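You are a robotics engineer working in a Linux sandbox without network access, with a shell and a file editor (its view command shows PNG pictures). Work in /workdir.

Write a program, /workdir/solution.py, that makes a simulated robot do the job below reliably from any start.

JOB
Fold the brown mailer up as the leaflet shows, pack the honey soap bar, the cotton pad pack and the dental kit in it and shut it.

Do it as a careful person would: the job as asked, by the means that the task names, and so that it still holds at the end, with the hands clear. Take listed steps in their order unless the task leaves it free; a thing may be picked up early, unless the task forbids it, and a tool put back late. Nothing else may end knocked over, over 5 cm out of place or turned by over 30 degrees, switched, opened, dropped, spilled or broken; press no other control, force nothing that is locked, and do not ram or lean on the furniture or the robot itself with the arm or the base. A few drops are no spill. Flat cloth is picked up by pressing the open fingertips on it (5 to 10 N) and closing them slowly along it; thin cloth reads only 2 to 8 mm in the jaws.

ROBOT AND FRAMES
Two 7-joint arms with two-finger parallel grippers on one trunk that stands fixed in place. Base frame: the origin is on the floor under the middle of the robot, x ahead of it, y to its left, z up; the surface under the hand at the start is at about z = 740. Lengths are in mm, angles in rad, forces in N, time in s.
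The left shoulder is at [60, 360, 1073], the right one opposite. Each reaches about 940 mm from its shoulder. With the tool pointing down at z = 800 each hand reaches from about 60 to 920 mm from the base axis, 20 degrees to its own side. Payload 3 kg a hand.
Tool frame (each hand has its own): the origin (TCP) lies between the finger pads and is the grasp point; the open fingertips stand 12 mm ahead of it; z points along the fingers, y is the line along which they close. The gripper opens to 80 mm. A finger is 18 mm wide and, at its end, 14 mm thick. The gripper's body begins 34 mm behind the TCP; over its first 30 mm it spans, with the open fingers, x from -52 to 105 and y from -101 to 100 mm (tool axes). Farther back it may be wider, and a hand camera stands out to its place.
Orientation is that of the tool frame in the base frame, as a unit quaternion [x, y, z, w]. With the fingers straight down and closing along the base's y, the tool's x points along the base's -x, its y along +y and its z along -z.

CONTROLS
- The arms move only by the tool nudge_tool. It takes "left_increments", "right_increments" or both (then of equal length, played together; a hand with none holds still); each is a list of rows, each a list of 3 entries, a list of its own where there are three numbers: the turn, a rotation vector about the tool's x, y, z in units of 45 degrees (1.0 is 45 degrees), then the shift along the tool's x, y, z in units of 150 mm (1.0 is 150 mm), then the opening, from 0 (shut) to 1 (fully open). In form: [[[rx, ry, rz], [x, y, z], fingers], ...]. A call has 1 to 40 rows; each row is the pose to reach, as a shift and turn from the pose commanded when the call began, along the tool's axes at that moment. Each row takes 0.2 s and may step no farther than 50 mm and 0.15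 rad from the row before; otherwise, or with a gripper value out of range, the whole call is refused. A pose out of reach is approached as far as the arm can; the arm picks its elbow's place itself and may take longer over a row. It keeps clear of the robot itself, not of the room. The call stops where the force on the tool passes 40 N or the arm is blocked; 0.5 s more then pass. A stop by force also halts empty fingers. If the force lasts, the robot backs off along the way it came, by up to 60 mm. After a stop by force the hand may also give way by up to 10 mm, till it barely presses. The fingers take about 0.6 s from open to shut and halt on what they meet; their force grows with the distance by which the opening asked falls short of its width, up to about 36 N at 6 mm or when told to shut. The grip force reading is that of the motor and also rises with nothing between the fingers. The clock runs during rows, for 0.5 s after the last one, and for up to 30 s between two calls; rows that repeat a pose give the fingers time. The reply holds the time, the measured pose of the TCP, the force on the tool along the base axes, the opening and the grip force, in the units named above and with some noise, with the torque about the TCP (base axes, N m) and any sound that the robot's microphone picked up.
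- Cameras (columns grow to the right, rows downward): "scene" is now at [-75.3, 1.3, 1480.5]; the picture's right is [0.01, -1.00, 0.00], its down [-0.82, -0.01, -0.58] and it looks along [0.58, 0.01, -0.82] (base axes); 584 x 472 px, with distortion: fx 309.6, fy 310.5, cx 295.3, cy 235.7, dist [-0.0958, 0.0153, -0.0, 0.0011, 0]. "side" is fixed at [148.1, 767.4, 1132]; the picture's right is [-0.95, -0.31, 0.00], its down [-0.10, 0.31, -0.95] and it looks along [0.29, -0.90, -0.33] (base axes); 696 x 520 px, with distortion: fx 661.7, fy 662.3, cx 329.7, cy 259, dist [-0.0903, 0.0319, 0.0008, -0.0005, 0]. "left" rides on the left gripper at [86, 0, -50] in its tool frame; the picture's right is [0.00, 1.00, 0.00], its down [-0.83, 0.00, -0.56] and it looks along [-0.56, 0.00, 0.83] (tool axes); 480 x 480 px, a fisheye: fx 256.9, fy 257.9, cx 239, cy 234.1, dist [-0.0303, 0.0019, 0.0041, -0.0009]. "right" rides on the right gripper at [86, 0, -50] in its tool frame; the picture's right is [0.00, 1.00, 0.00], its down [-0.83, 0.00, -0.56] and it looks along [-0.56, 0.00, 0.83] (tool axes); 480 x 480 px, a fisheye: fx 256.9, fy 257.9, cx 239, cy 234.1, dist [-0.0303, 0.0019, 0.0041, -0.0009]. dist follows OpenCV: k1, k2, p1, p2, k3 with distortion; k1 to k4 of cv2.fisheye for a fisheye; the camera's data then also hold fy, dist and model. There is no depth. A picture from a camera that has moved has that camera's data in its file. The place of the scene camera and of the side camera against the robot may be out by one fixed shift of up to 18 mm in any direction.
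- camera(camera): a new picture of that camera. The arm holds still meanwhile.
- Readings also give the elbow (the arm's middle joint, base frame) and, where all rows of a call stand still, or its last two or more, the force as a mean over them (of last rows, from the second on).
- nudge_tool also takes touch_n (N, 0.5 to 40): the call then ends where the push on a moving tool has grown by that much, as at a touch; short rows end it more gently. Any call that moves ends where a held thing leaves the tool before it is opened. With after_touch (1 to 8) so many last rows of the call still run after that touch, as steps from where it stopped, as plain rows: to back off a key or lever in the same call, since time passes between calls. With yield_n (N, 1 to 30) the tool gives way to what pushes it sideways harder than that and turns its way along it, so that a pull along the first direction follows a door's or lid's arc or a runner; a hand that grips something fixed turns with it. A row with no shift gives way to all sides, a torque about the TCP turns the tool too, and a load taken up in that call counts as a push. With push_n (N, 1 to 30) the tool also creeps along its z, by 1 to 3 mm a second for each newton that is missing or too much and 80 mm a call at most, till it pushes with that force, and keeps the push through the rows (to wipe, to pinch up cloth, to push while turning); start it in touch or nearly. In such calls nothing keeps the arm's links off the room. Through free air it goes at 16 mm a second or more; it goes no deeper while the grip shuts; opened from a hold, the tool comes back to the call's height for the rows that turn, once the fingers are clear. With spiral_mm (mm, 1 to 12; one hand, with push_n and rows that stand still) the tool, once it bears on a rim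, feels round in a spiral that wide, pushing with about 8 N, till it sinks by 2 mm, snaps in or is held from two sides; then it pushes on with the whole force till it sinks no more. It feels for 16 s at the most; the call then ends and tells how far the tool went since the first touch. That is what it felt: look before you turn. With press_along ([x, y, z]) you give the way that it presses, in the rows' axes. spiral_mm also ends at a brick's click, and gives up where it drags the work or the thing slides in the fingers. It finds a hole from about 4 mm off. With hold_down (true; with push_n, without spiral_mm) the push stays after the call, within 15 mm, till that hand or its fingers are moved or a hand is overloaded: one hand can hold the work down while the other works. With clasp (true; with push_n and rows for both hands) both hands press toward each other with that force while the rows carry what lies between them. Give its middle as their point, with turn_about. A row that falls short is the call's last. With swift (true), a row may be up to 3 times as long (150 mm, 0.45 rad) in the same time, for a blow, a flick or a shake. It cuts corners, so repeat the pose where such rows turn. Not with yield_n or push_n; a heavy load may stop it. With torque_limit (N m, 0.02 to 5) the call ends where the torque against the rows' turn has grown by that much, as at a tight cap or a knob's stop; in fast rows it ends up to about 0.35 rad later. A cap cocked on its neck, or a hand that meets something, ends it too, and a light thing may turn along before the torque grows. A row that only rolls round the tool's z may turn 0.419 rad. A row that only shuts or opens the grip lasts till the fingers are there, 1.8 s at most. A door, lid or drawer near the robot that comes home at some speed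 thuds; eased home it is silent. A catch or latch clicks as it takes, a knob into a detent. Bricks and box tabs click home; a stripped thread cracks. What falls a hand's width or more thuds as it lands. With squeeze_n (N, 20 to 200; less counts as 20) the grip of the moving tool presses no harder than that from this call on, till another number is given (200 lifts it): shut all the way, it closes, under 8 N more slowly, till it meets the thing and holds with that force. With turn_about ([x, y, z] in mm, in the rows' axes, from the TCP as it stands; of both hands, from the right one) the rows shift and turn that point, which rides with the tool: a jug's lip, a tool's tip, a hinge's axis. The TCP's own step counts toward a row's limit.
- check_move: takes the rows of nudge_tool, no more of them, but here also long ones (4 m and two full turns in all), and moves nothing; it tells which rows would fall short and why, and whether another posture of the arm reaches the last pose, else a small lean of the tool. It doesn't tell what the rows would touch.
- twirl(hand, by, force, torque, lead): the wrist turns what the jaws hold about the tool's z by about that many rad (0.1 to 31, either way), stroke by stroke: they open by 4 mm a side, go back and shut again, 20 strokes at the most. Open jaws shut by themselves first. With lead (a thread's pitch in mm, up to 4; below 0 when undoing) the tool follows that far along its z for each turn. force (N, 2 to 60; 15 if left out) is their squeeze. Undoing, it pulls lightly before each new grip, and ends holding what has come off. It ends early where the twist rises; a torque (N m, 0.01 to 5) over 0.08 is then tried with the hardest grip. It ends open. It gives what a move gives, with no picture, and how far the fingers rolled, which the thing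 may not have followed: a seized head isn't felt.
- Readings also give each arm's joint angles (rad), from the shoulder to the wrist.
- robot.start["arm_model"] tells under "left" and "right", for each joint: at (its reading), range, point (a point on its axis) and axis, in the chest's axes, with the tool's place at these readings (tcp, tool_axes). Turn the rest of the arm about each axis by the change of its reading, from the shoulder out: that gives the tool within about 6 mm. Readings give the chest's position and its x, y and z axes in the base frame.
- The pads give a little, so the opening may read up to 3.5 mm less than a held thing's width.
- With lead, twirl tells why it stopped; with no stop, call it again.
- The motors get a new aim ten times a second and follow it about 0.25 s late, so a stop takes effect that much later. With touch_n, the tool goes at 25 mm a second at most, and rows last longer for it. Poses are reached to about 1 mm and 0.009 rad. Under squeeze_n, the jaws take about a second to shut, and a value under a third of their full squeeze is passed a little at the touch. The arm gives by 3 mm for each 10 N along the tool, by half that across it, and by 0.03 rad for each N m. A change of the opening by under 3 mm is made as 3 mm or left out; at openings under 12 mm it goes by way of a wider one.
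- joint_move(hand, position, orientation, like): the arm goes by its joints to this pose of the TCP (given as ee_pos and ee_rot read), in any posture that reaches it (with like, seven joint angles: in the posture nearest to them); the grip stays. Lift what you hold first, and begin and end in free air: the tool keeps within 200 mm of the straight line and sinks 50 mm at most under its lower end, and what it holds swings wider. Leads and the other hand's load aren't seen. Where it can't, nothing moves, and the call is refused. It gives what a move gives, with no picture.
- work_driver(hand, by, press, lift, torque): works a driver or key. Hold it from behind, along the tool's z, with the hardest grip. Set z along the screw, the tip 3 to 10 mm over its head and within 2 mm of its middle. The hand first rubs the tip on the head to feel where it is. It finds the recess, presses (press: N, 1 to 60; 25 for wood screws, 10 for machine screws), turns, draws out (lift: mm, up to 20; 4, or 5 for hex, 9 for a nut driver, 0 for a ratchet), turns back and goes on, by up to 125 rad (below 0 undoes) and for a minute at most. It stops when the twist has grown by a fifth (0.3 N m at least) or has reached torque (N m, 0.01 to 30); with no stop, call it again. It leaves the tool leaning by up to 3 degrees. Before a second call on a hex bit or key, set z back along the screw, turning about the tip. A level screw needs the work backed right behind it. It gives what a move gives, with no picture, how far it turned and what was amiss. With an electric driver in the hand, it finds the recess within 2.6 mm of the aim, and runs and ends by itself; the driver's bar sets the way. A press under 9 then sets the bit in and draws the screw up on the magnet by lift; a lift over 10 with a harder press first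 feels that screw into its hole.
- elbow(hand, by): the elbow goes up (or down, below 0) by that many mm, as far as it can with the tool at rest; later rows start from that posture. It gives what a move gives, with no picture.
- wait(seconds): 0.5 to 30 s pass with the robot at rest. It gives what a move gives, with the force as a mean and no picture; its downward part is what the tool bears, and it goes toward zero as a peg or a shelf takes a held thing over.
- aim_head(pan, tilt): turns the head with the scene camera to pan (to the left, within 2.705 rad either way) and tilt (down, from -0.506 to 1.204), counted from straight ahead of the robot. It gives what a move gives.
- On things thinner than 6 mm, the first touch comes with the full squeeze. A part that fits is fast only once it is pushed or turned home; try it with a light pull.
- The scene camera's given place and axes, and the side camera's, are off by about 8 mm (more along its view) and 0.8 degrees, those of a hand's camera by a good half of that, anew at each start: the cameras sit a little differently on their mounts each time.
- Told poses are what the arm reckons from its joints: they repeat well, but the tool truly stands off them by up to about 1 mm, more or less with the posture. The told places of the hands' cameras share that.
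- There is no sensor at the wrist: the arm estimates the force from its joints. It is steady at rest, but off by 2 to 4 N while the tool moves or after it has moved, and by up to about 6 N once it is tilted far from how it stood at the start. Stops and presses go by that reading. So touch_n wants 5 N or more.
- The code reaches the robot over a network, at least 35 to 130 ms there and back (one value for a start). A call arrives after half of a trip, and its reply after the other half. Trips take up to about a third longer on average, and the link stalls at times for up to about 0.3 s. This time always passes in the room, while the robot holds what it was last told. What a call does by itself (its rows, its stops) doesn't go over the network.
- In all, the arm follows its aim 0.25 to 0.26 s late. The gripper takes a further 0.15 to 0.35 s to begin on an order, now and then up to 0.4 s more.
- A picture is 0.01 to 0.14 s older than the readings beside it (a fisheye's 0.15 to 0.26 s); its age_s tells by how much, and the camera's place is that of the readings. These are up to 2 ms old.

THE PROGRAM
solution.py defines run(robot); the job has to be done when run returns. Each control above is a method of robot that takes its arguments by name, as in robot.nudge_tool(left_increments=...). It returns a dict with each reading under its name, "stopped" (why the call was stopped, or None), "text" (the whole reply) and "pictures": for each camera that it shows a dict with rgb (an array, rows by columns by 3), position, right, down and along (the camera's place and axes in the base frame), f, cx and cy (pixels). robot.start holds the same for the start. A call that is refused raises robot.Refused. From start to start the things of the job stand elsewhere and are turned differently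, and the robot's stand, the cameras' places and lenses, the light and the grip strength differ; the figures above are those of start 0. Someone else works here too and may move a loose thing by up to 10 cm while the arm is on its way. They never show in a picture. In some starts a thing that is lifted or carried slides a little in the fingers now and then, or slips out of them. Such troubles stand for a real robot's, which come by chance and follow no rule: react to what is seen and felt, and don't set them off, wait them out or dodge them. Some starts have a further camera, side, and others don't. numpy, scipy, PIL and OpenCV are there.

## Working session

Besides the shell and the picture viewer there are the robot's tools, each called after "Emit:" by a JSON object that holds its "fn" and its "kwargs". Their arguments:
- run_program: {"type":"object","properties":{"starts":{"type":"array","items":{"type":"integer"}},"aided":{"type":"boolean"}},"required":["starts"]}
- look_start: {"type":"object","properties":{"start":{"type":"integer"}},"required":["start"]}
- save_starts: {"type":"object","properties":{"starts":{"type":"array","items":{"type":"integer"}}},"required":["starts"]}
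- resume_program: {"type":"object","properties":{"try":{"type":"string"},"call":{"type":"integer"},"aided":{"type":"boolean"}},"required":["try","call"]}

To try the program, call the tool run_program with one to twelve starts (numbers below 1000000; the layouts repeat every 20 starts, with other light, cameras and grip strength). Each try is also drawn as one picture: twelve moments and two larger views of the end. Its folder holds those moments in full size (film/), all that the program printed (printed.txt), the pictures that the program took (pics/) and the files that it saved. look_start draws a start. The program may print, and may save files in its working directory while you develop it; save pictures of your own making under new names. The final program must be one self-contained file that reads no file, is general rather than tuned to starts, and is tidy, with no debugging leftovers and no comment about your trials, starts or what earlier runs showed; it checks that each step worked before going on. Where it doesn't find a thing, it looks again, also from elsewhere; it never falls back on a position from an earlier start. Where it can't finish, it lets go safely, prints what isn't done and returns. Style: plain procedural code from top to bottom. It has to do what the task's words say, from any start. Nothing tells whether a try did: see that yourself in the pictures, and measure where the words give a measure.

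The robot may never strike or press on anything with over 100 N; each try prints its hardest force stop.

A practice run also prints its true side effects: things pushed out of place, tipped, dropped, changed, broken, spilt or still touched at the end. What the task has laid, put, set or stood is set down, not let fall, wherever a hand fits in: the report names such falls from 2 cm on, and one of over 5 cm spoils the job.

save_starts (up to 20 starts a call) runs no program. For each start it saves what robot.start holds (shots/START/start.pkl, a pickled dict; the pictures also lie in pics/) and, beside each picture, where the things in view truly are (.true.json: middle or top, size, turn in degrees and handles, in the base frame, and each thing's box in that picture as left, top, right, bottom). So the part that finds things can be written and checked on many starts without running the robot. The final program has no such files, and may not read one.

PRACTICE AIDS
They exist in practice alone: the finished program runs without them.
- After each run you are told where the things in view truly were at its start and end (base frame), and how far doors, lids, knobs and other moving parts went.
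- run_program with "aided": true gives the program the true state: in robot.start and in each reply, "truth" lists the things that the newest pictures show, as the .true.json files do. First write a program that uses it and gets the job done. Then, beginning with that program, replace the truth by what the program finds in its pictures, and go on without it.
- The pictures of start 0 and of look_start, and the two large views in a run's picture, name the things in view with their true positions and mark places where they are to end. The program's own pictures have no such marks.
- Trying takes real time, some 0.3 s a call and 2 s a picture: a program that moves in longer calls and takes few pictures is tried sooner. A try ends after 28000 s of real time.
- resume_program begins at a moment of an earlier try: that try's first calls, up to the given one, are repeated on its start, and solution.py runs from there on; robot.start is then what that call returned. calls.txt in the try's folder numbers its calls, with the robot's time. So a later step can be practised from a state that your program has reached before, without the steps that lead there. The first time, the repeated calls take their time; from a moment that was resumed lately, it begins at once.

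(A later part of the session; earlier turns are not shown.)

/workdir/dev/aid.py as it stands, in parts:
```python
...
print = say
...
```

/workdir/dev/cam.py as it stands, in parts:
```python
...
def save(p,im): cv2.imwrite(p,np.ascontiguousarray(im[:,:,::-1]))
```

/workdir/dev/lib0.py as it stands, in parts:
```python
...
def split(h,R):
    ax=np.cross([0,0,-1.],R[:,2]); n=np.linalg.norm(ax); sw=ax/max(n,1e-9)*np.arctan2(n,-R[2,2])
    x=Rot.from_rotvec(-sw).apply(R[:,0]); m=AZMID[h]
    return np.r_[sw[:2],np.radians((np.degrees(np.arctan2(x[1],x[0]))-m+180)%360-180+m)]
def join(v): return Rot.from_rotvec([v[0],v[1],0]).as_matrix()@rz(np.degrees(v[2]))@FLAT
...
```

```bash
cd /workdir; cat dev/src/a_geometry.py dev/src/b_motion.py dev/src/g_main.py
```

```text
"""Fold the brown mailer, pack the three goods in it and shut it.

Lengths are in mm and angles in degrees. Most poses are given in the mailer's frame: the origin lies
on the table under the middle of its floor, X points to its right, Y to the lid and Z up.
"""
from functools import partial

import cv2
import numpy as np
from scipy.spatial.transform import Rotation

X, Y, Z = np.eye(3)
HANDS = ('left', 'right')
SIDE = {'left': -1, 'right': 1}
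OTHER = {'left': 'right', 'right': 'left'}
SHOULDER = {'left': np.array([60., 360.]), 'right': np.array([60., -360.])}
SHOULDER_HEIGHT = 1073.
WRIST_MIDDLE = {'left': 82., 'right': 255.}     # the camera's bearing in the middle of the wrist's range

# What is known at present: the last reading, the poses asked for, the mailer's place and folds.
S = {}


class Stopped(Exception):
    """A move ended early, or a check in the course of a step failed."""


class Unfinished(Exception):
    """A step did not succeed in the tries that it is given."""


# ---------------------------------------------------------------- geometry

HALF = 1.5                                      # half the card's thickness
WALL_Y, SIDE_X, WALL_HEIGHT = 57.5, 98.3, 65.
LID_LENGTH, TUCK_LENGTH = 111.6, 58.5
LID_HINGE = np.array([0, WALL_Y, WALL_HEIGHT + HALF])
SOAP, PADS, KIT = 'honey soap bar', 'cotton pad pack', 'dental kit'
GOODS = {SOAP: (66., 44., 18.), PADS: (58., 46., 17.), KIT: (105., 28., 17.)}
MAP_STEP = 5.
MAP_X, MAP_Y = np.arange(150, 1150, MAP_STEP), np.arange(-800, 700, MAP_STEP)


def mirrored(half):
    return half + [(-x, y) for x, y in half[::-1]]


def blank_panels():
    """Each panel of the flat mailer: the panel that it hangs on, a point of that crease, the way away from
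    the crease, and its corners."""
    panels = {'floor': (None, (0, 0), (0, 1), mirrored([(SIDE_X, -WALL_Y), (SIDE_X, WALL_Y)])),
              'front': ('floor', (0, -WALL_Y), (0, -1), mirrored([(95, -122.5), (95, -WALL_Y)])),
              'back': ('floor', (0, WALL_Y), (0, 1), mirrored([(95, WALL_Y), (95, 122.4)])),
              'lid': ('back', (0, 122.4), (0, 1), mirrored([(87, 122.4), (87, 234)])),
              'tuck': ('lid', (0, 234), (0, 1), mirrored([(81, 234), (81, 275), (75, 287), (63, 292.5)]))}
    ear = [(95, 60), (148, 60), (148, 103), (123, 119), (95, 120)]
    for hand, s in SIDE.items():
        for name, parent, corners in (
                ('front ear', 'front', [(x, -y) for x, y in ear]), ('back ear', 'back', ear),
                ('wall', 'floor', [(SIDE_X, -58), (163.3, -58), (163.3, 58), (SIDE_X, 58)]),
                ('top', hand + ' wall', [(163.3, -56), (170.1, -56), (170.1, 56), (163.3, 56)]),
                ('inner', hand + ' top', [(170.1, -54), (232.5, -51.5), (232.5, 51.5), (170.1, 54)]),
                ('wing', 'lid', [(87, 125), (106, 131), (122, 142), (134, 157), (141.5, 174), (141.5, 207), (87, 227)])):
            panels[f'{hand} {name}'] = parent, (s * corners[0][0], 0), (s, 0), [(s * x, y) for x, y in corners]
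    return panels


PANELS = blank_panels()


def turned_by(vector):
    return cv2.Rodrigues(np.radians(np.asarray(vector, float)))[0]


def rx(angle):
    return turned_by(angle * X)


def ry(angle):
    return turned_by(angle * Y)


def rz(angle):
    return turned_by(angle * Z)


def cos_sin(angle):
    return np.cos(np.radians(angle)), np.sin(np.radians(angle))


def wrap(angle, middle=0., period=360.):
    return (angle - middle + period / 2) % period - period / 2 + middle


def axes_from(z, x):
    """Tool axes with the fingers along z and the camera toward x."""
    z = np.asarray(z, float) / np.linalg.norm(z)
    x = x - z * (x @ z)
    x = x / np.linalg.norm(x)
    return np.column_stack([x, np.cross(z, x), z])


def leaning(toward, lean=0.):
    """Fingers down, the camera on the side `toward` and the hand leaning that way."""
    return turned_by(np.cross(Z, toward) * lean) @ axes_from(-Z, toward)


def outward(hand, swivel=0., lean=0., roll=0.):
    """Fingers down and the camera on the hand's own side, swivelled to the front; roll leans the hand inward."""
    s = SIDE[hand]
    return leaning(rz(-s * swivel) @ (s * X), lean) @ rx(s * roll)


def between(keys, parts):
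    """Evenly spaced values from each key to the next, without the first key."""
    keys = np.array(keys, float)
    return [a + (b - a) * k / parts for a, b in zip(keys, keys[1:]) for k in range(1, parts + 1)]


def lid_edge(lid):
    """The middle of the crease between lid and tuck flap; the lid stands upright at 0 and is shut at 90."""
    return LID_HINGE + LID_LENGTH * (rx(lid) @ Z)


# ---------------------------------------------------------------- moving the hands

TIPS = (0, 0, 12)                               # between the fingertips, in the tool's frame
FLANK = (-9, 0, 12)                             # the fingertips' edge that faces away from the camera
PALM = -34

# Where a hand looks from: how far ahead of the mailer, to its own side and up, and its camera's bearing.
VANTAGES = ((-30, 240, 282, 110), (20, 200, 320, 70), (-20, 340, 300, 140))
SURVEY_VANTAGES = ((-60, 190, 250, 140), (0, 160, 130, 50), VANTAGES[0])

# Joint angles with the elbow up and with the elbow out. With it out, a hand can lean toward the robot
# without passing the pose in which forearm and hand are in line and the wrist flips.
POSTURES = {'left': ((0.6, 0., 0., 2.3, 0., 0.9, -0.45), (-0.8, 0.95, 1.7, 2.2, -0.95, 1.3, 0.2)),
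            'right': ((0., -0.3, 0., 2.55, 0., 0.9, -1.3), (1.25, -1.1, -1.2, 2.45, -1., 1.45, -0.6))}


def measured(hand):
    reading = S['reading']
    return np.array(reading[hand + '_ee_pos'], float), Rotation.from_quat(reading[hand + '_ee_rot']).as_matrix()


def tip_height(hand):
    position, axes = measured(hand)
    return (position + axes @ TIPS)[2]


def width(hand):
    return S['reading'][hand + '_gripper_width']


def mailer_frame(place=None):
    x, y, yaw = S['place'] if place is None else place
    return np.array([x, y, S['table']]), rz(yaw)


def at(point, axes, opening, spot=TIPS):
    """The pose that puts a spot of the tool on a point given in the mailer's frame."""
    origin, turn = mailer_frame()
    return origin + turn @ (np.asarray(point, float) - axes @ np.asarray(spot, float)), turn @ axes, opening


def shifted(hand, by, opening=None):
    """The pose last asked for, shifted along the mailer's axes."""
    position, axes, grip = S['aim'][hand]
    return position + mailer_frame()[1] @ np.asarray(by, float), axes, grip if opening is None else opening


def give(hand):
    """How far the hand is pushed off its aim, along the mailer's axes."""
    return mailer_frame()[1].T @ (measured(hand)[0] - S['aim'][hand][0])


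def off_aim(hand):
    (position, axes), aim = measured(hand), S['aim'][hand]
    return max(np.linalg.norm(position - aim[0]), 150 * Rotation.from_matrix(axes.T @ aim[1]).magnitude())


def swing_and_bearing(hand, axes):
    """Axes as a lean from the vertical and a bearing within the wrist's range, in radians."""
    pivot = np.cross(-Z, axes[:, 2])
    size = np.linalg.norm(pivot)
    swing = pivot / max(size, 1e-9) * np.arctan2(size, -axes[2, 2])
    camera = Rotation.from_rotvec(-swing).apply(axes[:, 0])
    bearing = wrap(np.degrees(np.arctan2(camera[1], camera[0])), WRIST_MIDDLE[hand])
    return np.array([swing[0], swing[1], np.radians(bearing)])


def rows_through(ways, step):
    """Short rows through the poses of one or both hands, slowing down toward the end."""
    now = {hand: S['aim'][hand] for hand in ways}
    rows = {hand: [] for hand in ways}
    count = max(len(way) for way in ways.values())
    for index in range(count):
        goal = {hand: way[min(index, len(way) - 1)] for hand, way in ways.items()}
        start = {hand: swing_and_bearing(hand, now[hand][1]) for hand in ways}
        turn = {hand: swing_and_bearing(hand, goal[hand][1]) - start[hand] for hand in ways}
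        distance = max(np.linalg.norm(goal[hand][0] - now[hand][0]) for hand in ways)
        angle = max(np.linalg.norm(turn[hand][:2]) + abs(turn[hand][2]) for hand in ways)
        parts = max(1, int(np.ceil(max(distance / step, angle / 0.14) - 1e-6)))
        shares = [k / parts for k in range(1, parts + 1)]
        if index == count - 1 and max(distance, 200 * angle) / parts > 12:
            shares = shares[:-1] + [1 - rest / parts for rest in (0.45, 0.17, 0.04, 0)]
        for hand in ways:
            position, _, opening = now[hand]
            for share in shares:
                swing = start[hand] + share * turn[hand]
                axes = Rotation.from_rotvec([*swing[:2], 0]).as_matrix() @ leaning(rz(np.degrees(swing[2])) @ X)
                rows[hand].append((position + share * (goal[hand][0] - position), axes,
                                   opening + share * (goal[hand][2] - opening)))
            now[hand] = rows[hand][-1]
    return rows


def increments(hand, rows):
    position, axes, _ = S['aim'][hand]
    return [[(Rotation.from_matrix(axes.T @ turned).as_rotvec() / (np.pi / 4)).tolist(),
             (axes.T @ (moved - position) / 150).tolist(), float(np.clip(opening / 80, 0, 1))]
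            for moved, turned, opening in rows]


def note(reading):
    S['reading'] = reading
    S['clicks'] += sum(line.count('click') for line in reading['text'].split('\n') if line.startswith('heard'))
    return reading


def move(ways, step=45., **options):
    """Take each hand named in `ways` through its poses. Returns whether an asked-for touch ended the move."""
    rows = rows_through({hand: way if isinstance(way, list) else [way] for hand, way in ways.items()}, step)
    done, total, resumed = 0, len(next(iter(rows.values()))), 0
    while done < total:
        part = {hand: rows[hand][done:done + 40] for hand in rows}
        reading = note(S['robot'].nudge_tool(
            **{hand + '_increments': increments(hand, part[hand]) for hand in part}, **options))
        S['aim'].update({hand: part[hand][-1] for hand in part})
        why = reading['stopped'] or ''
        missed = {hand: off_aim(hand) for hand in part}
        if not why and 'out of reach' in reading['text'] and max(missed.values()) > 12:
            why = 'a pose is out of reach'
        for hand in HANDS:
            if why or f'{hand} hand out of reach' in reading['text']:
                S['aim'][hand] = (*measured(hand), S['aim'][hand][2])
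        if not why:
            done += 40
        elif 'touch_n' in options and 'as much as' in why:
            return True
        elif 'left the tool' in why and not S['carrying'] and resumed < 6:
            # Card that slides between the fingertips while it is folded is reported as lost.
            hand, resumed = next(iter(part)), resumed + 1
            done += int(np.argmin([np.linalg.norm(row[0] - measured(hand)[0]) for row in part[hand]]))
        else:
            raise Stopped(why)
    return False


def set_fingers(hand, opening, rows=4, **options):
    move({hand: [shifted(hand, (0, 0, 0), opening)] * rows}, **options)


def wait(seconds):
    note(S['robot'].wait(seconds=seconds))


def touch_down(hand, reach):
    if not move({hand: shifted(hand, (0, 0, -reach))}, step=0.7, touch_n=5):
        raise Stopped('nothing is under the fingers')


def hold_down(hand, push, sideways=(0, 0)):
    """Press the card under the fingertips onto the table, without dragging it."""
    touch_down(hand, 14)
    move({hand: [shifted(hand, (0, 0, -push / 3.2))] * 3}, step=3)
    felt = mailer_frame()[1].T @ np.array(S['reading'][hand + '_wrist_force'])
    move({hand: [shifted(hand, (felt - (*sideways, push)) / (4, 4, 2.6))] * 3}, step=3)


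def parked(hand, vantage=VANTAGES[0]):
    """Above and beside the mailer, where the hand's camera sees it and no flap reaches."""
    (ahead, aside, up, bearing), s = vantage, SIDE[hand]
    return mailer_frame()[0] + (ahead, -s * aside, up), leaning(rz(-s * bearing) @ X), 80.


def park(*hands):
    move({hand: parked(hand) for hand in hands or HANDS})


def settle(hand, elbow_out):
    """Park the hand with its arm in a known posture, which also undoes a flipped wrist."""
    like, joints = np.array(POSTURES[hand][elbow_out]), np.array(S['reading'][hand + '_joint angles'])
    position, axes, _ = parked(hand)
    if np.abs(joints - like)[[1, 4, 5]].max() < 0.55:
        return
    try:
        note(S['robot'].joint_move(hand=hand, position=position.tolist(), like=like.tolist(),
                                   orientation=Rotation.from_matrix(axes).as_quat().tolist()))
    except S['robot'].Refused:
        return
    S['aim'][hand] = (*measured(hand), S['aim'][hand][2])


def withdraw():
    """After a stop: let go of what is held and draw both hands back and up, or aside where an arm is in the way."""
    S['carrying'] = False
    for stage in ('open', 'back', 'up', 'aside', 'up'):
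        for hand in HANDS:
            position, axes, opening = S['aim'][hand]
            below = S['table'] + 270 - position[2]
            way = {'open': [(position, axes, min(80., width(hand) + 24))] * 4,
                   'back': (position - 70 * axes[:, 2], axes, opening),
                   'up': (position + below * Z, axes, opening),
                   'aside': (position + (30, -SIDE[hand] * 100, 0), axes, opening)}[stage]
            try:
                if below > 15:
                    move({hand: way}, step=15)
            except Stopped:
                continue


# ---------------------------------------------------------------- the job

def repeat(what, action, done, outcomes=(), elbows_out=HANDS, prepare=None, tries=3):
    """Repeat an action till the pictures show that it has worked, and tell whether it has.

    `outcomes` are the folds that it may leave behind.
    """
    for trial in range(tries):
        if done():
            return True
        if prepare:
            prepare()
        try:
            for hand in HANDS:
                settle(hand, hand in elbows_out)
            action(trial)
        except Stopped as why:
            print(f'Broken off ({what}): {why}.')
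            withdraw()
            for hand in HANDS:
                settle(hand, hand in elbows_out)
        look(outcomes)
    return done()


def require(what, *details, **more):
    if not repeat(what, *details, **more):
        raise Unfinished(what)


def ready_flat():
    if S['fold']['front'] < 15:
        repeat('slide the mailer within reach', slide_flat, lambda: np.linalg.norm(slide_needed()) < 15, (), (), tries=2)
        S['touched'] = np.full(3, np.inf)
        require('touch the mailer', feel_table, lambda: np.linalg.norm(S['touched'] - S['place']) < 10, (), ())


def ready_for(stage):
    repeat('move the mailer', partial(move_mailer, stage), partial(well_placed, stage),
           elbows_out=HANDS if stage == 'sides' else (), tries=2)


def fold_box():
    fold, ready = S['fold'], partial(ready_for, 'sides')
    require('fold up the front wall', fold_front_wall, lambda: fold['front'] > 55, [{'front': 69}], (), ready_flat, 4)
    require('turn the mailer', turn_mailer, lambda: abs(wrap(S['place'][2] + 90)) < 40, (), ())
    require('fold up the back wall', fold_back_wall, lambda: fold['back'] > 56, [{'front': 69, 'back': 65}])
    for hand in ('right', 'left'):
        ears = {f'{hand} front ear': 93, f'{hand} back ear': 93}
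        require(f'fold in the {hand} ears', partial(fold_ears, hand), partial(ears_folded, hand), [ears], prepare=ready)
    for hand in ('right', 'left'):
        wall, top, inner = (f'{hand} {part}' for part in ('wall', 'top', 'inner'))
        require(f'crease the {hand} side', partial(crease_side, hand), lambda: fold[wall] > 20, [{wall: 28}], prepare=ready)
        require(f'lock the {hand} side', partial(fold_side, hand), partial(side_locked, hand),
                [{'front': 88, 'back': 88, wall: 90, top: 90, inner: 90}, {wall: 52, top: 35, inner: 60}], prepare=ready)


def pack_goods():
    require('bend the lid back', bend_lid_back, lambda: S['fold']['lid'] < -28, [{'lid': -42, 'tuck': 52}])
    # One that cannot be gripped is tried again after the others, which may lie in the fingers' way.
    for name in GOODS:
        repeat(f'pack the {name}', partial(pack, name), partial(packed, name), (), ['right'], tries=4)
    for name in GOODS:
        require(f'pack the {name}', partial(pack, name), partial(packed, name), (), ['right'])


def shut_box():
    fold = S['fold']
    for hand in ('right', 'left'):
        require(f'fold the {hand} wing', partial(fold_wing, hand), lambda: fold[hand + ' wing'] > 82,
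                [{hand + ' wing': 93, 'tuck': 42}], (), partial(ready_for, 'lid'))
    require('raise the lid', raise_lid, lambda: fold['lid'] > -18 and fold['tuck'] > 45, [{'lid': 5, 'tuck': 68}], ['right'])
    require('put the tuck flap in', shut_lid, lambda: fold['lid'] > 70 and fold['tuck'] > 80,
            [{'lid': 85, 'tuck': 94}, {'lid': 48, 'tuck': 56}], ['right'])
    require('press the lid home', press_lid, lambda: S['pressed'] and fold['lid'] > 78, [{'lid': 90, 'tuck': 89}], ['right'])


def run(robot):
    S.update(robot=robot, reading=robot.start, clicks=0, carrying=False, pressed=False, locked=set(), table=740.,
             place=np.zeros(3), fold=dict.fromkeys(FOLDS, 0.))
    S['aim'] = {hand: (*measured(hand), width(hand)) for hand in HANDS}
    try:
        survey()
        fold_box()
        pack_goods()
        shut_box()
        print('The mailer is folded, packed and shut.')
    except (Stopped, Unfinished, robot.Refused) as what:
        withdraw()
        print(f'Not done: {what}, and the steps after it.')
```

```bash
cd /workdir; grep -E '^(4[0-6]) ' runs/080_start87/log.txt | cut -c1-400; echo; grep -E '^(3[7-9]|4[0-3]) ' runs/077_start27/log.txt | cut -c1-400; python3 -c "
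from PIL import Image
ims=[Image.open('runs/080_start87/film/'+f) for f in ('08_102s.png','09_109s.png','10_120s.png')]
print([i.size for i in ims])
w=sum(i.size[0] for i in ims); o=Image.new('RGB',(w,ims[0].size[1]))
x=0
for i in ims: o.paste(i,(x,0)); x+=i.size[0]
o.save('pics/tmp87.png')"; ls runs/080_start87/pics
```

```text
40 t88 turn_mailer:969 F=71 M[586, -199, 742] y142 t0 
41 t93 take_wall:830 turn_mailer:970 |r [ 30 -64  36] F[ 1  2 -2] w56 q[ 0.1 -0.2  0.7  1.2] F=71 M[586, -199, 742] y142 t0 
42 t95 take_wall:831 turn_mailer:970 |r [ 30 -64  38] F[0 2 2] w2.4 q[ 0.1 -0.2  0.7  1.2] F=80 M[587, -199, 742] y142 t0 
43 t96 take_wall:834 turn_mailer:970 |r [ 30 -59  38] F[4 1 4] w2.4 q[ 0.2 -0.2  0.5  1.2] F=89 M[587, -198, 742] y142 t0 
44 t102 drag:853 turn_mailer:971 |r [ 28 -57  38] F[-3 -2  9] w2.4 q[ 0.5 -0.7  0.2 -0.8] F=90 M[450, -238, 741] y-87 t0 
45 t106 release_wall:843 turn_mailer:972 |r [ 29 -76 113] F[ 0  0 -2] w56 q[-0.4 -0.6  0.2 -1. ] F=72 M[458, -237, 807] y-86 t14 
46 t109 views_from:611 look:620 look:1656 F=57 M[498, -474, 935] y-111 t42 

37 t80 turn_mailer:956 F=71 M[587, -199, 741] y142 t0 
38 t85 take_wall:819 turn_mailer:957 |r [ 29 -65  34] F[1 0 0] w55 q[-0.  -0.1  0.8  1.2] F=71 M[587, -199, 741] y142 t0 
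39 t87 take_wall:820 turn_mailer:957 |r [ 30 -65  35] F[-1 -1  3] w2.9 q[-0.  -0.1  0.8  1.2] F=79 M[586, -201, 742] y142 t0 
40 t89 take_wall:823 turn_mailer:957 |r [ 30 -58  36] F[ 2 -1  4] w2.9 q[ 0.  -0.   0.5  1.1] F=90 M[586, -200, 742] y142 t0 
41 t95 drag:842 turn_mailer:958 |r [ 30 -57  36] F[ 1 -1  0] w2.9 q[ 0.3 -0.6  0.1 -0.9] F=90 M[441, -240, 742] y-86 t0 
42 t99 release_wall:832 turn_mailer:959 |r [ 30 -79 112] F[0 0 0] w56 q[-0.7 -1.   0.2 -0.7] F=71 M[441, -239, 742] y-86 t0 
43 t101 views_from:606 look:615 look:1614 F=71 M[441, -239, 742] y-86 t0 
[(640, 400), (640, 400), (640, 400)]
000_left.json
000_left.png
000_right.json
000_right.png
000_scene.json
000_scene.png
000_side.json
000_side.png
002_scene.json
002_scene.png
004_left.json
004_left.png
005_right.json
005_right.png
008_left.json
008_left.png
009_right.json
009_right.png
011_left.json
011_left.png
012_right.json
012_right.png
019_scene.json
019_scene.png
020_left.json
020_left.png
021_right.json
021_right.png
046_scene.json
046_scene.png
047_left.json
047_left.png
048_right.json
048_right.png
061_scene.json
061_scene.png
062_left.json
062_left.png
063_right.json
063_right.png
065_scene.json
065_scene.png
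066_left.json
066_left.png
067_right.json
067_right.png
070_scene.json
070_scene.png
071_left.json
071_left.png
072_right.json
072_right.png
```

View /workdir/pics/tmp87.png

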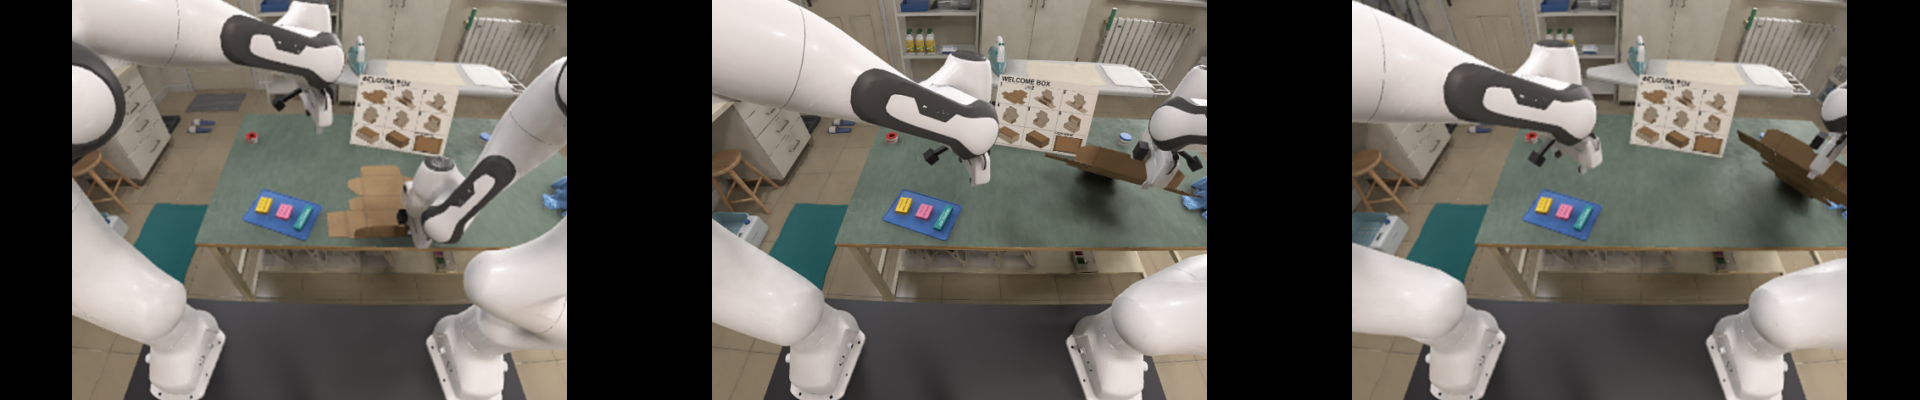

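```bash
cd /workdir; python3 -c "
from PIL import Image
ims=[Image.open('runs/080_start87/pics/'+f) for f in ('063_right.png','062_left.png','067_right.png','066_left.png')]
w=sum(i.size[0] for i in ims); o=Image.new('RGB',(w,ims[0].size[1]))
x=0
for i in ims: o.paste(i,(x,0)); x+=i.size[0]
o.save('pics/tmp87.png')"
```

```text
(no output)
```

View /workdir/pics/tmp87.png

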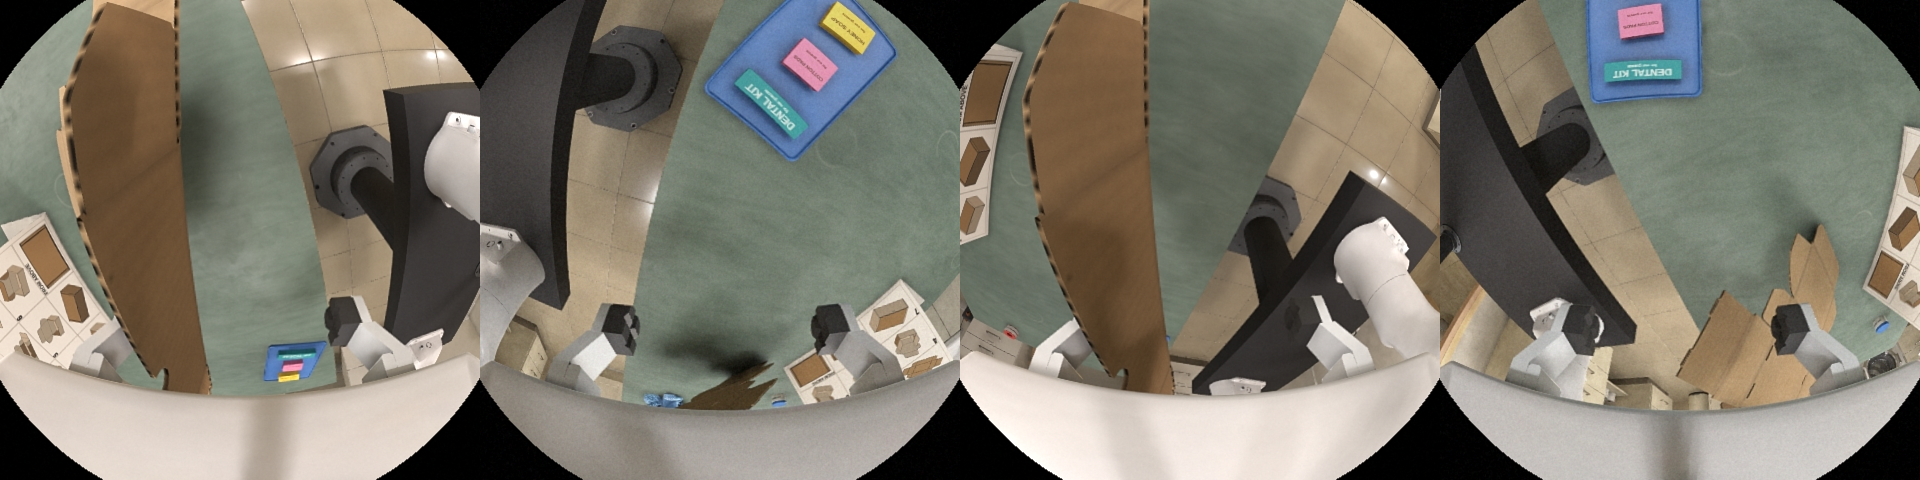

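```bash
cd /workdir; cat dev/aid.py; sed -n 1,200p dev/kin.py; sed -n 1,80p dev/mock.py
```

```text
# ---------------------------------------------------------------- DEV AID
import pickle, sys, traceback
TR = {}
NAMES = {'front': 'front wall', 'back': 'back wall', 'lid': 'lid', 'tuck': 'tuck flap'}
for _h in HANDS:
    NAMES.update({f'{_h} front ear': f'{_h} front ear', f'{_h} back ear': f'{_h} back ear', f'{_h} wall': f'{_h} outer wall',
                  f'{_h} top': f'{_h} wall top', f'{_h} inner': f'{_h} inner wall', f'{_h} wing': f'{_h} lid wing'})
SHORT = {k: (k[0].upper() if ' ' not in k else ''.join(w[0] for w in k.replace('wing', 'g').replace('wall', 'o').split())) for k in NAMES}
LOG = {'calls': 0, 'n': 0, 'fresh': set()}
np.set_printoptions(precision=1, suppress=True, linewidth=200)
_note = note


def true_folds():
    return {k: TR['brown mailer ' + v]['now'] for k, v in NAMES.items() if 'brown mailer ' + v in TR}


def state():
    m = TR.get('brown mailer')
    return (' '.join(f'{SHORT[k]}={v:.0f}' for k, v in true_folds().items() if abs(v) > 1.5)
            + (f" M{[int(v) for v in m['centre']]} y{m['yaw']:.0f} t{m['tilt']}" if m else ''))


def note(reading):
    _note(reading)
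    f = sys._getframe(1)
    names = []
    while f and f.f_code.co_name != 'repeat' and len(names) < 4:
        names.append(f'{f.f_code.co_name}:{f.f_lineno}' if f.f_code.co_name not in ('move', 'wait') else '')
        f = f.f_back
    extra = [l for l in reading['text'].split('\n') if not l.startswith(('clock', 'left_', 'right_', 'chest', 'head ', 'stops so', 'left joints', 'right joints'))]
    hands = ''
    if 'inside' in S and not reading.get('pictures'):
        o, T = mailer_frame()
        for h in HANDS:
            p, R = measured(h)
            F = T.T @ np.array(reading[h + '_wrist_force'])
            if p[2] < S['table'] + 240:
                hands += f" |{h[0]} {np.rint(T.T @ (p + R @ TIPS - o)).astype(int)} F{np.rint(F).astype(int)} w{width(h):.{1 if width(h) < 15 else 0}f} q{np.array(reading[h + '_joint angles'])[[2, 4, 5, 6]]}"
    LOG['file'].write(f"{LOG['calls']} t{reading['clock']:.0f} {' '.join(n for n in names if n)}{hands} {state()} {'!! ' + ' '.join(extra)[:200] if extra else ''}\n")
    LOG['file'].flush()
    return reading


def true_place():
    m = TR['brown mailer']
    place = np.array([*m['centre'][:2], m['yaw']], float)
    return place


def keep(what, views):
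    LOG['n'] += 1
    pickle.dump({'what': what, 'call': LOG['calls'], 'truth': dict(TR), 'fresh': set(LOG['fresh']),
                 'views': [{k: v for k, v in view.items() if k in ('rgb', 'name', 'position', 'told axes', 'f', 'fy', 'cx', 'cy', 'dist', 'model')} for view in views],
                 'S': {k: v for k, v in S.items() if k not in ('robot', 'reading', 'views')}}, open(f"look{LOG['n']:02d}.pkl", 'wb'))


def say(*a):
    line = ' '.join(str(x) for x in a)
    LOG['file'].write('## ' + line + '\n')
    LOG['file'].flush()


print = say


def goods_text():
    o, T = mailer_frame(true_place())
    return ' '.join(f"{n.split()[1]}{np.rint(T.T @ (np.array(TR[n]['centre']) - o)).astype(int)}y{wrap(TR[n]['yaw'] - true_place()[2], 0, 180):.0f}t{TR[n]['tilt']}" for n in GOODS if n in TR)


_run = run


class Spy:
    def __init__(self, robot):
        self.robot, self.start, self.Refused = robot, robot.start, robot.Refused

    def __getattr__(self, name):
        def call(**kw):
            LOG['calls'] += 1
            reading = getattr(self.robot, name)(**kw)
            for t in reading.get('truth', []):
                TR[t['name']] = t
                LOG['fresh'].add(t['name'])
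            return reading
        return call


def run(robot):
    LOG['file'] = open('log.txt', 'w')
    for t in robot.start.get('truth', []):
        TR[t['name']] = t
    try:
        _run(Spy(robot))
    except SystemExit:
        pass
    except Exception:
        say(traceback.format_exc()[-900:])
import numpy as np, pickle
from scipy.spatial.transform import Rotation as Rot
M=pickle.load(open('/workdir/shots/0/start.pkl','rb'))['arm_model']
def rot(a,t):
    K=np.array([[0,-a[2],a[1]],[a[2],0,-a[0]],[-a[1],a[0],0]]); return np.eye(3)+np.sin(t)*K+(1-np.cos(t))*K@K
class Arm:
    def __init__(s,h):
        m=M[h]; s.h=h; s.at=np.array(m['at']); s.lo,s.hi=np.array(m['range']).T
        s.pt=np.array(m['point'])+[0,0,1073]; s.ax=np.array(m['axis']); s.ax/=np.linalg.norm(s.ax,axis=1)[:,None]
        s.tcp=np.array(m['tcp'])+[0,0,1073]; s.R=np.array(m['tool_axes']).T
    def fk(s,q):
        R=np.eye(3); t=np.zeros(3); P=[];A=[];T=[]
        for i in range(7):
            p=R@s.pt[i]+t; a=R@s.ax[i]; P.append(p);A.append(a)
            Q=rot(a,q[i]-s.at[i]); R=Q@R; t=Q@(t-p)+p; T.append((R,t))
        return R@s.tcp+t,R@s.R,np.array(P),np.array(A)
    def ik(s,p,R,q,it=40,pull=0.15):
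        q=q.copy(); mid=(s.lo+s.hi)/2; half=(s.hi-s.lo)/2
        for k in range(it):
            x,Rx,P,A=s.fk(q); e=np.r_[(p-x)/300,Rot.from_matrix(R@Rx.T).as_rotvec()]
            J=np.vstack([np.cross(A,x-P).T/300,A.T]); Ji=J.T@np.linalg.inv(J@J.T+1e-4*np.eye(6))
            u=(q-mid)/half; g=-u**7*3-np.array([0,0,.3*q[2],0,0,0,0])
            dq=Ji@e+(np.eye(7)-Ji@J)@g*pull*(k<it-4)
            q=np.clip(q+dq*min(1,0.3/(abs(dq).max()+1e-9)),s.lo,s.hi)
        x,Rx,_,_=s.fk(q)
        return q,np.linalg.norm(p-x)+300*Rot.from_matrix(R@Rx.T).magnitude()
    def margin(s,q): return np.minimum(q-s.lo,s.hi-q)
    def solve(s,p,R):
        best=None
        for q7 in (-2.8,-0.8,1.2):
            q=s.at.copy(); q[6]=q7
            q,e=s.ik(p,R,q)
            sc=s.margin(q).min()-e
            if best is None or sc>best[0]: best=(sc,q,e)
        return best[1:]
ARM={h:Arm(h) for h in ('left','right')}
"""runs solution.py against a fake robot that replays the pictures of an earlier run: catches plain errors"""
import sys,os,pickle,glob; import numpy as np
from scipy.spatial.transform import Rotation as R
run=sys.argv[1] if len(sys.argv)>1 else '075_start24'
L=[pickle.load(open(f,'rb')) for f in sorted(glob.glob(f'/workdir/runs/{run}/look*.pkl'))]
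G={}; exec(compile(open('/workdir/solution.py').read(),'solution.py','exec'),G); os.makedirs('/tmp/mock',exist_ok=True); os.chdir('/tmp/mock')
def stack():
    f=sys._getframe(); out=[]
    while f: out.append(f); f=f.f_back
    return out
class Robot:
    class Refused(Exception): pass
    def __init__(s):
        s.p={'left':np.array([521.,256,1082]),'right':np.array([598.,-184,1019])}; s.R={h:R.from_quat([0,1,0,0]) for h in s.p}; s.w={h:80. for h in s.p}; s.t=0; s.n=0; s.cur=L[1]; s.start=s.read()
    def read(s,stopped=None,text=''):
        d={'stopped':stopped,'text':text,'clock':s.t,'pictures':{}}
        for h in s.p: d.update({h+'_ee_pos':s.p[h].tolist(),h+'_ee_rot':s.R[h].as_quat().tolist(),h+'_gripper_width':s.w[h],h+'_wrist_force':[0,0,0],h+'_joint angles':[0]*7})
        return d
    def step(s):
        fr=[f for f in stack() if f.f_code.co_name=='repeat']
        if fr: s.what=fr[0].f_locals['what']; s.cur=next((d for d in L if d['what']==s.what),s.cur)
    def nudge_tool(s,**k):
        names=[f.f_code.co_name for f in stack()]
        if 'look' not in names and 'take_good' not in names: s.step()
        for h in s.p:
            rows=k.get(h+'_increments')
            if not rows: continue
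            a=np.array([[0]*6]+[r[0]+r[1] for r in rows]); assert len(rows)<=40 and np.linalg.norm(np.diff(a[:,3:],axis=0),axis=1).max()*150<=50
            rr=R.from_rotvec(a[:,:3]*np.pi/4); assert (rr[:-1].inv()*rr[1:]).magnitude().max()<=0.15
            s.p[h]=s.p[h]+s.R[h].apply(a[-1,3:]*150); s.R[h]=s.R[h]*rr[-1]; s.t+=0.2*len(rows)
            name=next((f.f_locals['name'] for f in stack() if f.f_code.co_name=='pack'),None)
            s.w[h]=max(rows[-1][2]*80,G['GOODS'][name][name==G['KIT']] if name else 3)
        if 'touch_down' in names:
            for h in s.p:
                if k.get(h+'_increments'): s.p[h][2]=755.4
            return s.read('by as much as')
        return s.read(text='heard: click' if 'lock_side' in names else '')
    def wait(s,seconds): s.t+=seconds; return s.read()
    def joint_move(s,hand,position,orientation,like): s.p[hand]=np.array(position); s.R[hand]=R.from_quat(orientation); return s.read()
    def camera(s,camera):
        fr={f.f_code.co_name:f for f in stack()}
        if 'survey' in fr: v=L[0]['views'][s.n]; s.n+=1
        elif 'take_good' in fr: v=next(d for d in L if d['what']=='hover '+fr['take_good'].f_locals['name'])['views'][0]
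        else: v=next(v for v in s.cur['views'] if v['name']==camera)
        v=dict(v); v['right'],v['down'],v['along']=v['told axes'].T
        return {'pictures':{camera:v},'text':''}
G['well_placed']=lambda s:True
_l=G['look']
def look(o=()):
    m=ROB.cur['truth']['brown mailer']; G['S']['place']=np.array([*m['centre'][:2],m['yaw']],float); _l(o)
G['look']=look
ROB=Robot(); G['run'](ROB)
if os.path.exists('log.txt'): os.system("grep '^##' log.txt | cut -c1-170 | tail -${TAIL:-40}; rm log.txt *.pkl")
```

```bash
cd /workdir; cat > dev/t_sing.py <<'E'
import re,glob,sys,collections
import numpy as np
res=collections.defaultdict(list)
for run in sys.argv[1:]:
  for f in sorted(glob.glob(f'runs/{run}_start*/log.txt')):
    st=f.split('start')[1].split('/')[0]
    for l in open(f):
        if l.startswith('#'): continue
        names=' '.join(n.split(':')[0] for n in l.split('|')[0].split()[2:5] if ':' in n)
        for h,q in re.findall(r'\|([lr]) \[[^\]]*\] F\[[^\]]*\] w\S+ q\[([^\]]*)\]',l):
            q=np.array(q.split(),float)
            if q[2]<0.45: res[(names,h)].append((st,q[2]))
for k,v in res.items():
    d={}
    for s,q in v: d[s]=min(d.get(s,9),q)
    print(k,' '.join(f'{s}:{q:.1f}' for s,q in d.items()))
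E
python3 dev/t_sing.py 078 080; cat dev/src/d_plan.py
```

```text
('survey survey run', 'r') 60:0.4 61:0.4 82:0.4 92:0.4
('fold_front_ear fold_ears', 'r') 60:0.4 61:0.4 64:0.4 65:0.4 66:0.4 69:0.4 70:0.4 71:0.4 73:0.4 75:0.4 84:0.4 88:0.4 92:0.4 94:0.3 95:0.4 97:0.4 98:0.4 99:0.3
('start_back_ear fold_back_ear fold_ears', 'r') 60:0.3 61:0.3 62:0.4 64:0.3 65:0.4 66:0.4 69:0.3 70:0.3 71:0.4 73:0.3 75:0.3 76:0.4 82:0.4 83:0.4 84:0.4 88:0.3 92:0.4 94:0.2 95:0.3 96:0.4 97:0.3 98:0.4 99:0.2
('fold_back_ear fold_ears', 'r') 60:0.2 61:0.2 62:0.2 64:0.2 65:0.2 66:0.2 69:0.3 70:0.3 71:0.2 73:0.2 75:0.2 76:0.3 82:0.2 83:0.2 84:0.2 88:0.2 92:0.2 94:0.2 95:0.2 96:0.3 97:0.2 98:0.3 99:0.2
('release_wall fold_ears', 'r') 60:0.3 61:0.3 64:0.3 65:0.2 66:0.3 69:0.3 70:0.2 71:0.3 73:0.2 75:0.3 76:0.4 84:0.3 88:0.3 92:0.2 94:0.2 95:0.3 96:0.4 97:0.3 98:0.2 99:0.2
('take_wall fold_ears', 'r') 60:0.3 61:0.4 62:0.4 65:0.3 69:0.4 70:0.4 71:0.4 73:0.4 75:0.4 82:0.4 83:0.4 84:0.4 88:0.4 92:0.4 94:0.4 95:0.4 97:0.4 98:0.3
('start_back_ear fold_back_ear fold_ears', 'l') 60:0.3 61:0.3 62:0.4 64:0.2 65:0.3 66:0.3 69:0.3 70:0.3 71:0.3 73:0.3 75:0.3 76:0.3 82:0.4 83:0.3 84:0.2 88:0.3 92:0.3 94:0.2 95:0.3 96:0.3 97:0.3 98:0.2 99:0.3
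('fold_back_ear fold_ears', 'l') 60:0.4 61:0.4 64:0.4 70:0.4 84:0.4 88:0.4 94:0.4 98:0.4
('take_wall crease_side', 'r') 60:-0.1 64:-0.3 65:-0.0 76:-0.3 84:-0.2 96:0.1 98:-0.0 99:-0.2
('crease_side', 'r') 60:0.3 64:0.2 65:0.3 76:0.2 84:0.2 96:0.2 98:0.3 99:0.2
('release_wall crease_side', 'r') 60:0.4 62:0.4 64:-0.5 65:0.3 76:0.2 82:0.4 83:0.3 84:0.3 96:0.2 98:0.3 99:0.4
('take_wall fold_side', 'r') 60:0.1 61:0.3 62:0.2 64:0.3 65:-0.2 66:0.4 69:0.3 70:0.3 71:0.3 73:0.3 75:0.4 76:0.4 82:0.2 83:0.2 84:0.3 88:0.3 94:0.3 96:0.4 98:-0.2 99:0.2
('press_wall fold_side', 'r') 60:0.4 61:0.4 64:0.4 65:0.2 69:0.4 70:0.4 71:0.4 73:0.4 84:0.4 88:0.4 94:0.4 98:0.2 99:0.3
('clamp_ears fold_side', 'r') 60:0.4 61:0.4 64:0.4 65:0.2 69:0.4 70:0.4 71:0.4 73:0.4 84:0.4 88:0.4 94:0.4 98:0.2 99:0.3
('release_wall fold_side', 'r') 60:0.2 61:0.2 62:0.3 64:0.2 65:0.1 66:0.4 69:0.2 70:0.2 71:0.2 73:0.2 75:0.2 76:0.3 82:0.3 83:0.4 84:0.2 88:0.2 94:0.2 96:0.3 98:0.1 99:0.2
('roll_side raise_side fold_side', 'r') 60:0.3 61:0.3 62:0.4 64:0.3 65:0.3 66:0.4 69:0.4 70:0.3 71:0.3 73:0.3 75:0.4 82:0.4 83:0.4 84:0.4 88:0.4 94:0.3 96:0.4 98:0.3 99:0.2
('lock_side fold_side', 'r') 60:0.1 61:0.0 62:0.2 64:-0.1 65:0.1 66:0.3 69:0.0 70:0.0 71:0.0 73:0.0 75:0.0 76:-0.0 88:0.3
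('release_ears fold_side', 'r') 60:0.4 62:0.4 64:0.3 65:0.4 66:0.4 69:0.3 70:0.2 71:0.3 73:0.2 75:0.3 76:0.3 84:0.3 88:0.3 96:0.3 98:0.4 99:0.3
('crease_side', 'l') 60:0.2 61:0.2 62:0.1 64:0.3 65:-0.0 66:0.1 70:0.2 71:0.1 73:0.0 75:0.1 76:0.2 82:0.1 83:0.2 84:0.3 88:0.1 92:0.1 94:0.2 95:0.2 96:0.2 97:0.1 98:0.2 99:0.2
('take_good pack', 'l') 60:0.1 61:0.3 62:0.2 64:0.1 65:0.0 66:0.3 70:0.1 71:0.3 73:0.2 76:0.2 82:0.1 83:0.3 84:0.0 88:0.1 92:0.0 94:0.0 95:0.2 96:0.2 97:0.2 98:0.1 99:0.2
('set_fingers take_good pack', 'l') 60:0.1 61:0.3 62:0.2 64:0.1 65:-0.0 66:0.3 70:0.1 71:0.3 73:0.2 76:0.2 82:0.1 83:0.3 84:0.0 88:0.1 92:-0.0 94:0.0 95:0.2 96:0.2 97:0.2 98:0.1 99:0.2
('pack', 'l') 60:0.4 65:0.4 66:0.4 70:0.4 71:0.4 73:0.4 92:0.4 98:0.4
('set_down pack', 'l') 60:0.4 65:0.4 66:0.4 70:0.4 71:0.4 73:0.4 92:0.4 98:0.4
('set_fingers set_down pack', 'l') 60:0.4 65:0.4 66:0.4 70:0.4 71:0.4 73:0.4 92:0.4 98:0.4
('raise_lid', 'l') 60:0.3 61:0.2 62:0.2 64:0.2 65:0.2 66:0.3 70:0.2 71:0.2 73:0.2 82:0.2 83:0.3 84:0.3 88:0.2 92:0.2 94:0.2 95:0.2 96:0.4 97:0.2 98:0.2 99:0.2
('press_lid', 'r') 60:0.4 66:0.4 83:0.4 96:0.3
('withdraw', 'r') 61:0.0 82:0.1 94:0.0
('take_wall move_mailer', 'l') 61:0.4 62:0.4 64:0.3 71:0.3 76:0.3 82:0.4 84:0.4 88:0.4 94:0.3 95:0.3 97:0.3 98:0.3 99:0.4
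('drag move_mailer', 'l') 61:0.3 62:0.2 64:0.2 71:0.2 76:0.3 82:0.2 83:0.3 84:0.2 88:0.2 94:0.2 95:0.2 96:0.2 97:0.2 98:0.2 99:0.2
('release_wall move_mailer', 'l') 61:0.4 62:0.4 64:0.4 71:0.4 76:0.4 82:0.4 83:0.4 84:0.4 88:0.4 94:0.4 95:0.4 96:0.4 97:0.4 98:0.4 99:0.4
('fold_wing', 'l') 61:-0.1 66:-0.1 73:0.1 76:0.3
('slide_flat', 'r') 62:0.1 82:0.1
('touch_down slide_flat', 'r') 62:0.1 82:0.1
('views_from look look', 'r') 64:-0.6
('withdraw views_from look', 'r') 64:-0.6
('roll_side raise_side fold_side', 'l') 64:0.2 65:0.3 71:0.3 73:0.3 84:0.3 99:0.4
('release_wall fold_side', 'l') 64:0.2 71:0.3 73:0.3 84:0.4 99:0.4
('park fold_side', 'l') 64:0.2 71:0.3 73:0.3 84:0.4 99:0.4
('take_wall bend_lid_back', 'l') 64:0.2 71:0.3
('drag bend_lid_back', 'l') 64:0.2 71:0.2
('press_wall bend_lid_back', 'l') 64:0.2 71:0.2
('take_tuck bend_lid_back', 'l') 64:0.2 71:0.2
('set_fingers take_tuck bend_lid_back', 'l') 64:0.2 71:0.2
('bend_lid_back', 'l') 64:0.2 71:0.2 76:0.4
('release_tuck bend_lid_back', 'l') 64:0.2 71:0.2 76:0.4
('release_wall bend_lid_back', 'l') 64:0.4 71:0.3
('fold_front_wall', 'l') 65:0.1 69:0.1 70:0.3 71:0.2 73:0.2 75:0.2 88:0.4 94:0.3 95:0.2 98:0.4 99:0.3
('press_wall fold_ears', 'r') 65:0.4 98:0.4
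('withdraw', 'l') 65:0.3 94:0.3
('take_wall turn_mailer', 'r') 69:0.4 92:0.4
('drag turn_mailer', 'r') 69:0.2 87:0.2 92:0.3
('release_wall turn_mailer', 'r') 69:0.1 87:0.2 92:0.2
('feel_table', 'l') 70:0.4
('touch_down feel_table', 'l') 70:0.4
('touch_down hold_down fold_front_wall', 'l') 70:0.3 73:0.4
('hold_down fold_front_wall', 'l') 70:0.3 73:0.4
('pry_front_wall fold_front_wall', 'l') 70:0.3 73:0.4
('release_tuck fold_wing', 'l') 76:0.4
('lock_side lock_side fold_side', 'r') 83:0.2 84:-0.1 94:0.0 96:-0.0 98:0.1 99:-0.1
('raise_side fold_side', 'r') 94:0.4
('curl_side raise_side fold_side', 'l') 94:0.2
('shut_lid', 'l') 96:0.4


# ---------------------------------------------------------------- room on the table

def filled(*parts):
    """Points that cover rectangles of the mailer's frame, each given as (half width, front, back)."""
    return np.array([(x, y) for half, front, back in parts for x in np.linspace(-half, half, int(half / 12) + 2)
                     for y in np.linspace(front, back, int((back - front) / 24) + 2)])


FLAT_OUTLINE = filled((235, -58, 58), (148, -122, 207), (81, 207, 292))
WALLED_OUTLINE = filled((235, -58, 58), (148, -80, 207), (81, 207, 292))
OPEN_OUTLINE = filled((235, -58, 58), (148, -80, 170))
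BOX_OUTLINE = filled((102, -60, 60), (90, 60, 110))
PICKING_ROOM = filled((180, -60, 150), (130, 150, 230)) - (45, 0)

# For each stage of the work: the best place, how far from the table's edge the mailer's middle has to be,
# what has to be free round it, and where the left wrist gets farthest from its shoulder.
STAGES = {'swing': ((455, -165), 35, WALLED_OUTLINE, (-141, 201, 312)),
          'sides': ((490, -165), 95, OPEN_OUTLINE, (-141, 100, 240)),
          'packing': ((445, -130), 85, PICKING_ROOM, (-34, 20, 250)),
          'lid': ((445, -115), 85, BOX_OUTLINE, (34, 130, 385))}


def signed_distance(mask):
    inner, outer = (cv2.distanceTransform(np.uint8(m), cv2.DIST_L2, 5) for m in (mask, ~mask))
    return (inner - outer) * MAP_STEP


def map_table(view):
    """Find the table's top and all that stands on it but the mailer."""
    points = map_points()
    tint = sample(view['tint'], project(view, points))
    glaring = tint[..., 2] > np.log(248)
    tint = cv2.GaussianBlur(np.nan_to_num(tint - S['table tint']['scene'], nan=1.), (0, 0), 0.8)
    bare = (abs(tint[..., 0]) < 0.09) & (abs(tint[..., 1]) < 0.12) & (abs(tint[..., 2] + 0.25) < 0.6) & ~glaring
    count, labels, stats, _ = cv2.connectedComponentsWithStats(
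        cv2.morphologyEx(np.uint8(bare), cv2.MORPH_OPEN, np.ones((5, 5))))
    large = np.isin(labels, [k for k in range(1, count) if stats[k, cv2.CC_STAT_AREA] > 0.2 * stats[1:, cv2.CC_STAT_AREA].max()])
    top = np.zeros(bare.shape, np.uint8)
    cv2.fillConvexPoly(top, cv2.convexHull(cv2.findNonZero(np.uint8(large))), 1)
    S['inside'] = signed_distance(top > 0)
    mailer = np.zeros(bare.shape, np.uint8)
    mailer[cells(spread(S['place'][None], FLAT_OUTLINE)[0])] = 1
    card = (signed_distance(mailer == 0) < 35) & (tint[..., 1] < 0.2)
    things = ~bare & ~card & (S['inside'] > 12)
    S['clear'] = signed_distance(cv2.morphologyEx(np.uint8(things), cv2.MORPH_OPEN, np.ones((3, 3))) == 0)


def spread(places, points):
    """Where points of the mailer's frame lie on the table, for each of these places."""
    (c, s), (x, y) = cos_sin(places[:, 2:]), np.asarray(points, float)[:, :2].T
    return np.dstack([places[:, :1] + c * x - s * y, places[:, 1:2] + s * x + c * y])


def cells(points):
    return tuple(np.clip(np.rint((points[..., k] - axis[0]) / MAP_STEP).astype(int), 0, len(axis) - 1)
                 for k, axis in enumerate((MAP_X, MAP_Y)))


def shortfall(kind, places, points, margin):
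    """By how much the points fail to lie `margin` inside the table's edge, or clear of other things."""
    return np.maximum(margin - S[kind][cells(spread(places, points))].min(axis=1), 0)


def place_costs(stage):
    """Places for the mailer, the last being where it is now, and how badly each suits this stage."""
    ideal, from_edge, outline, wrist = STAGES[stage]
    places = np.array([(x, y, yaw) for x in range(380, 601, 10) for y in range(-360, -59, 10)
                       for yaw in (-96, -91, -86, -81, -76)], float)
    places = np.vstack([places, [*S['place'][:2], wrap(S['place'][2], -90)]])
    reach = np.hypot(np.linalg.norm(spread(places, [wrist])[:, 0] - SHOULDER['left'], axis=1),
                     S['table'] + wrist[2] - SHOULDER_HEIGHT)
    cost = (np.linalg.norm(places[:, :2] - ideal, axis=1) / 8 + abs(places[:, 2] + 86) / 2
            + np.maximum(reach - 735, 0) + np.maximum(ideal[0] - 30 - places[:, 0], 0) / 2
            + shortfall('inside', places, [(0, 0)], from_edge)
            + shortfall('clear', places, outline, 20) * (0.3 if stage == 'packing' else 1)
            + shortfall('clear', places, BOX_OUTLINE, 20))
    return places, cost


def best_place(stage):
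    places, cost = place_costs(stage)
    return places[-1 if cost[-1] < cost.min() + 3 else np.argmin(cost)]


def well_placed(stage):
    _, cost = place_costs(stage)
    return cost[-1] < cost.min() + 12


def route(start, goal, outline):
    """Places from start to goal, by way of the detour that keeps the mailer clear of other things."""
    goal = np.array([*goal[:2], start[2] + wrap(goal[2] - start[2])])
    parts = int(np.clip(abs(goal[2] - start[2]) / 8, 4, 12))
    best = None
    for x in range(-120, 121, 30):
        for y in range(-120, 121, 30):
            for share in (0.5, 0.1, 0.9):
                halfway = np.array([*(start[:2] + goal[:2]) / 2 + (x, y), start[2] + share * (goal[2] - start[2])])
                way = np.array(between([start, halfway, goal], parts))
                cost = (np.hypot(x, y) / 30 + abs(share - 0.5) + shortfall('clear', way, outline, 12).mean() * 2
                        + shortfall('inside', way, [(0, 0)], 35).max())
                if best is None or cost < best[0]:
                    best = cost, way
    return best[1]
```

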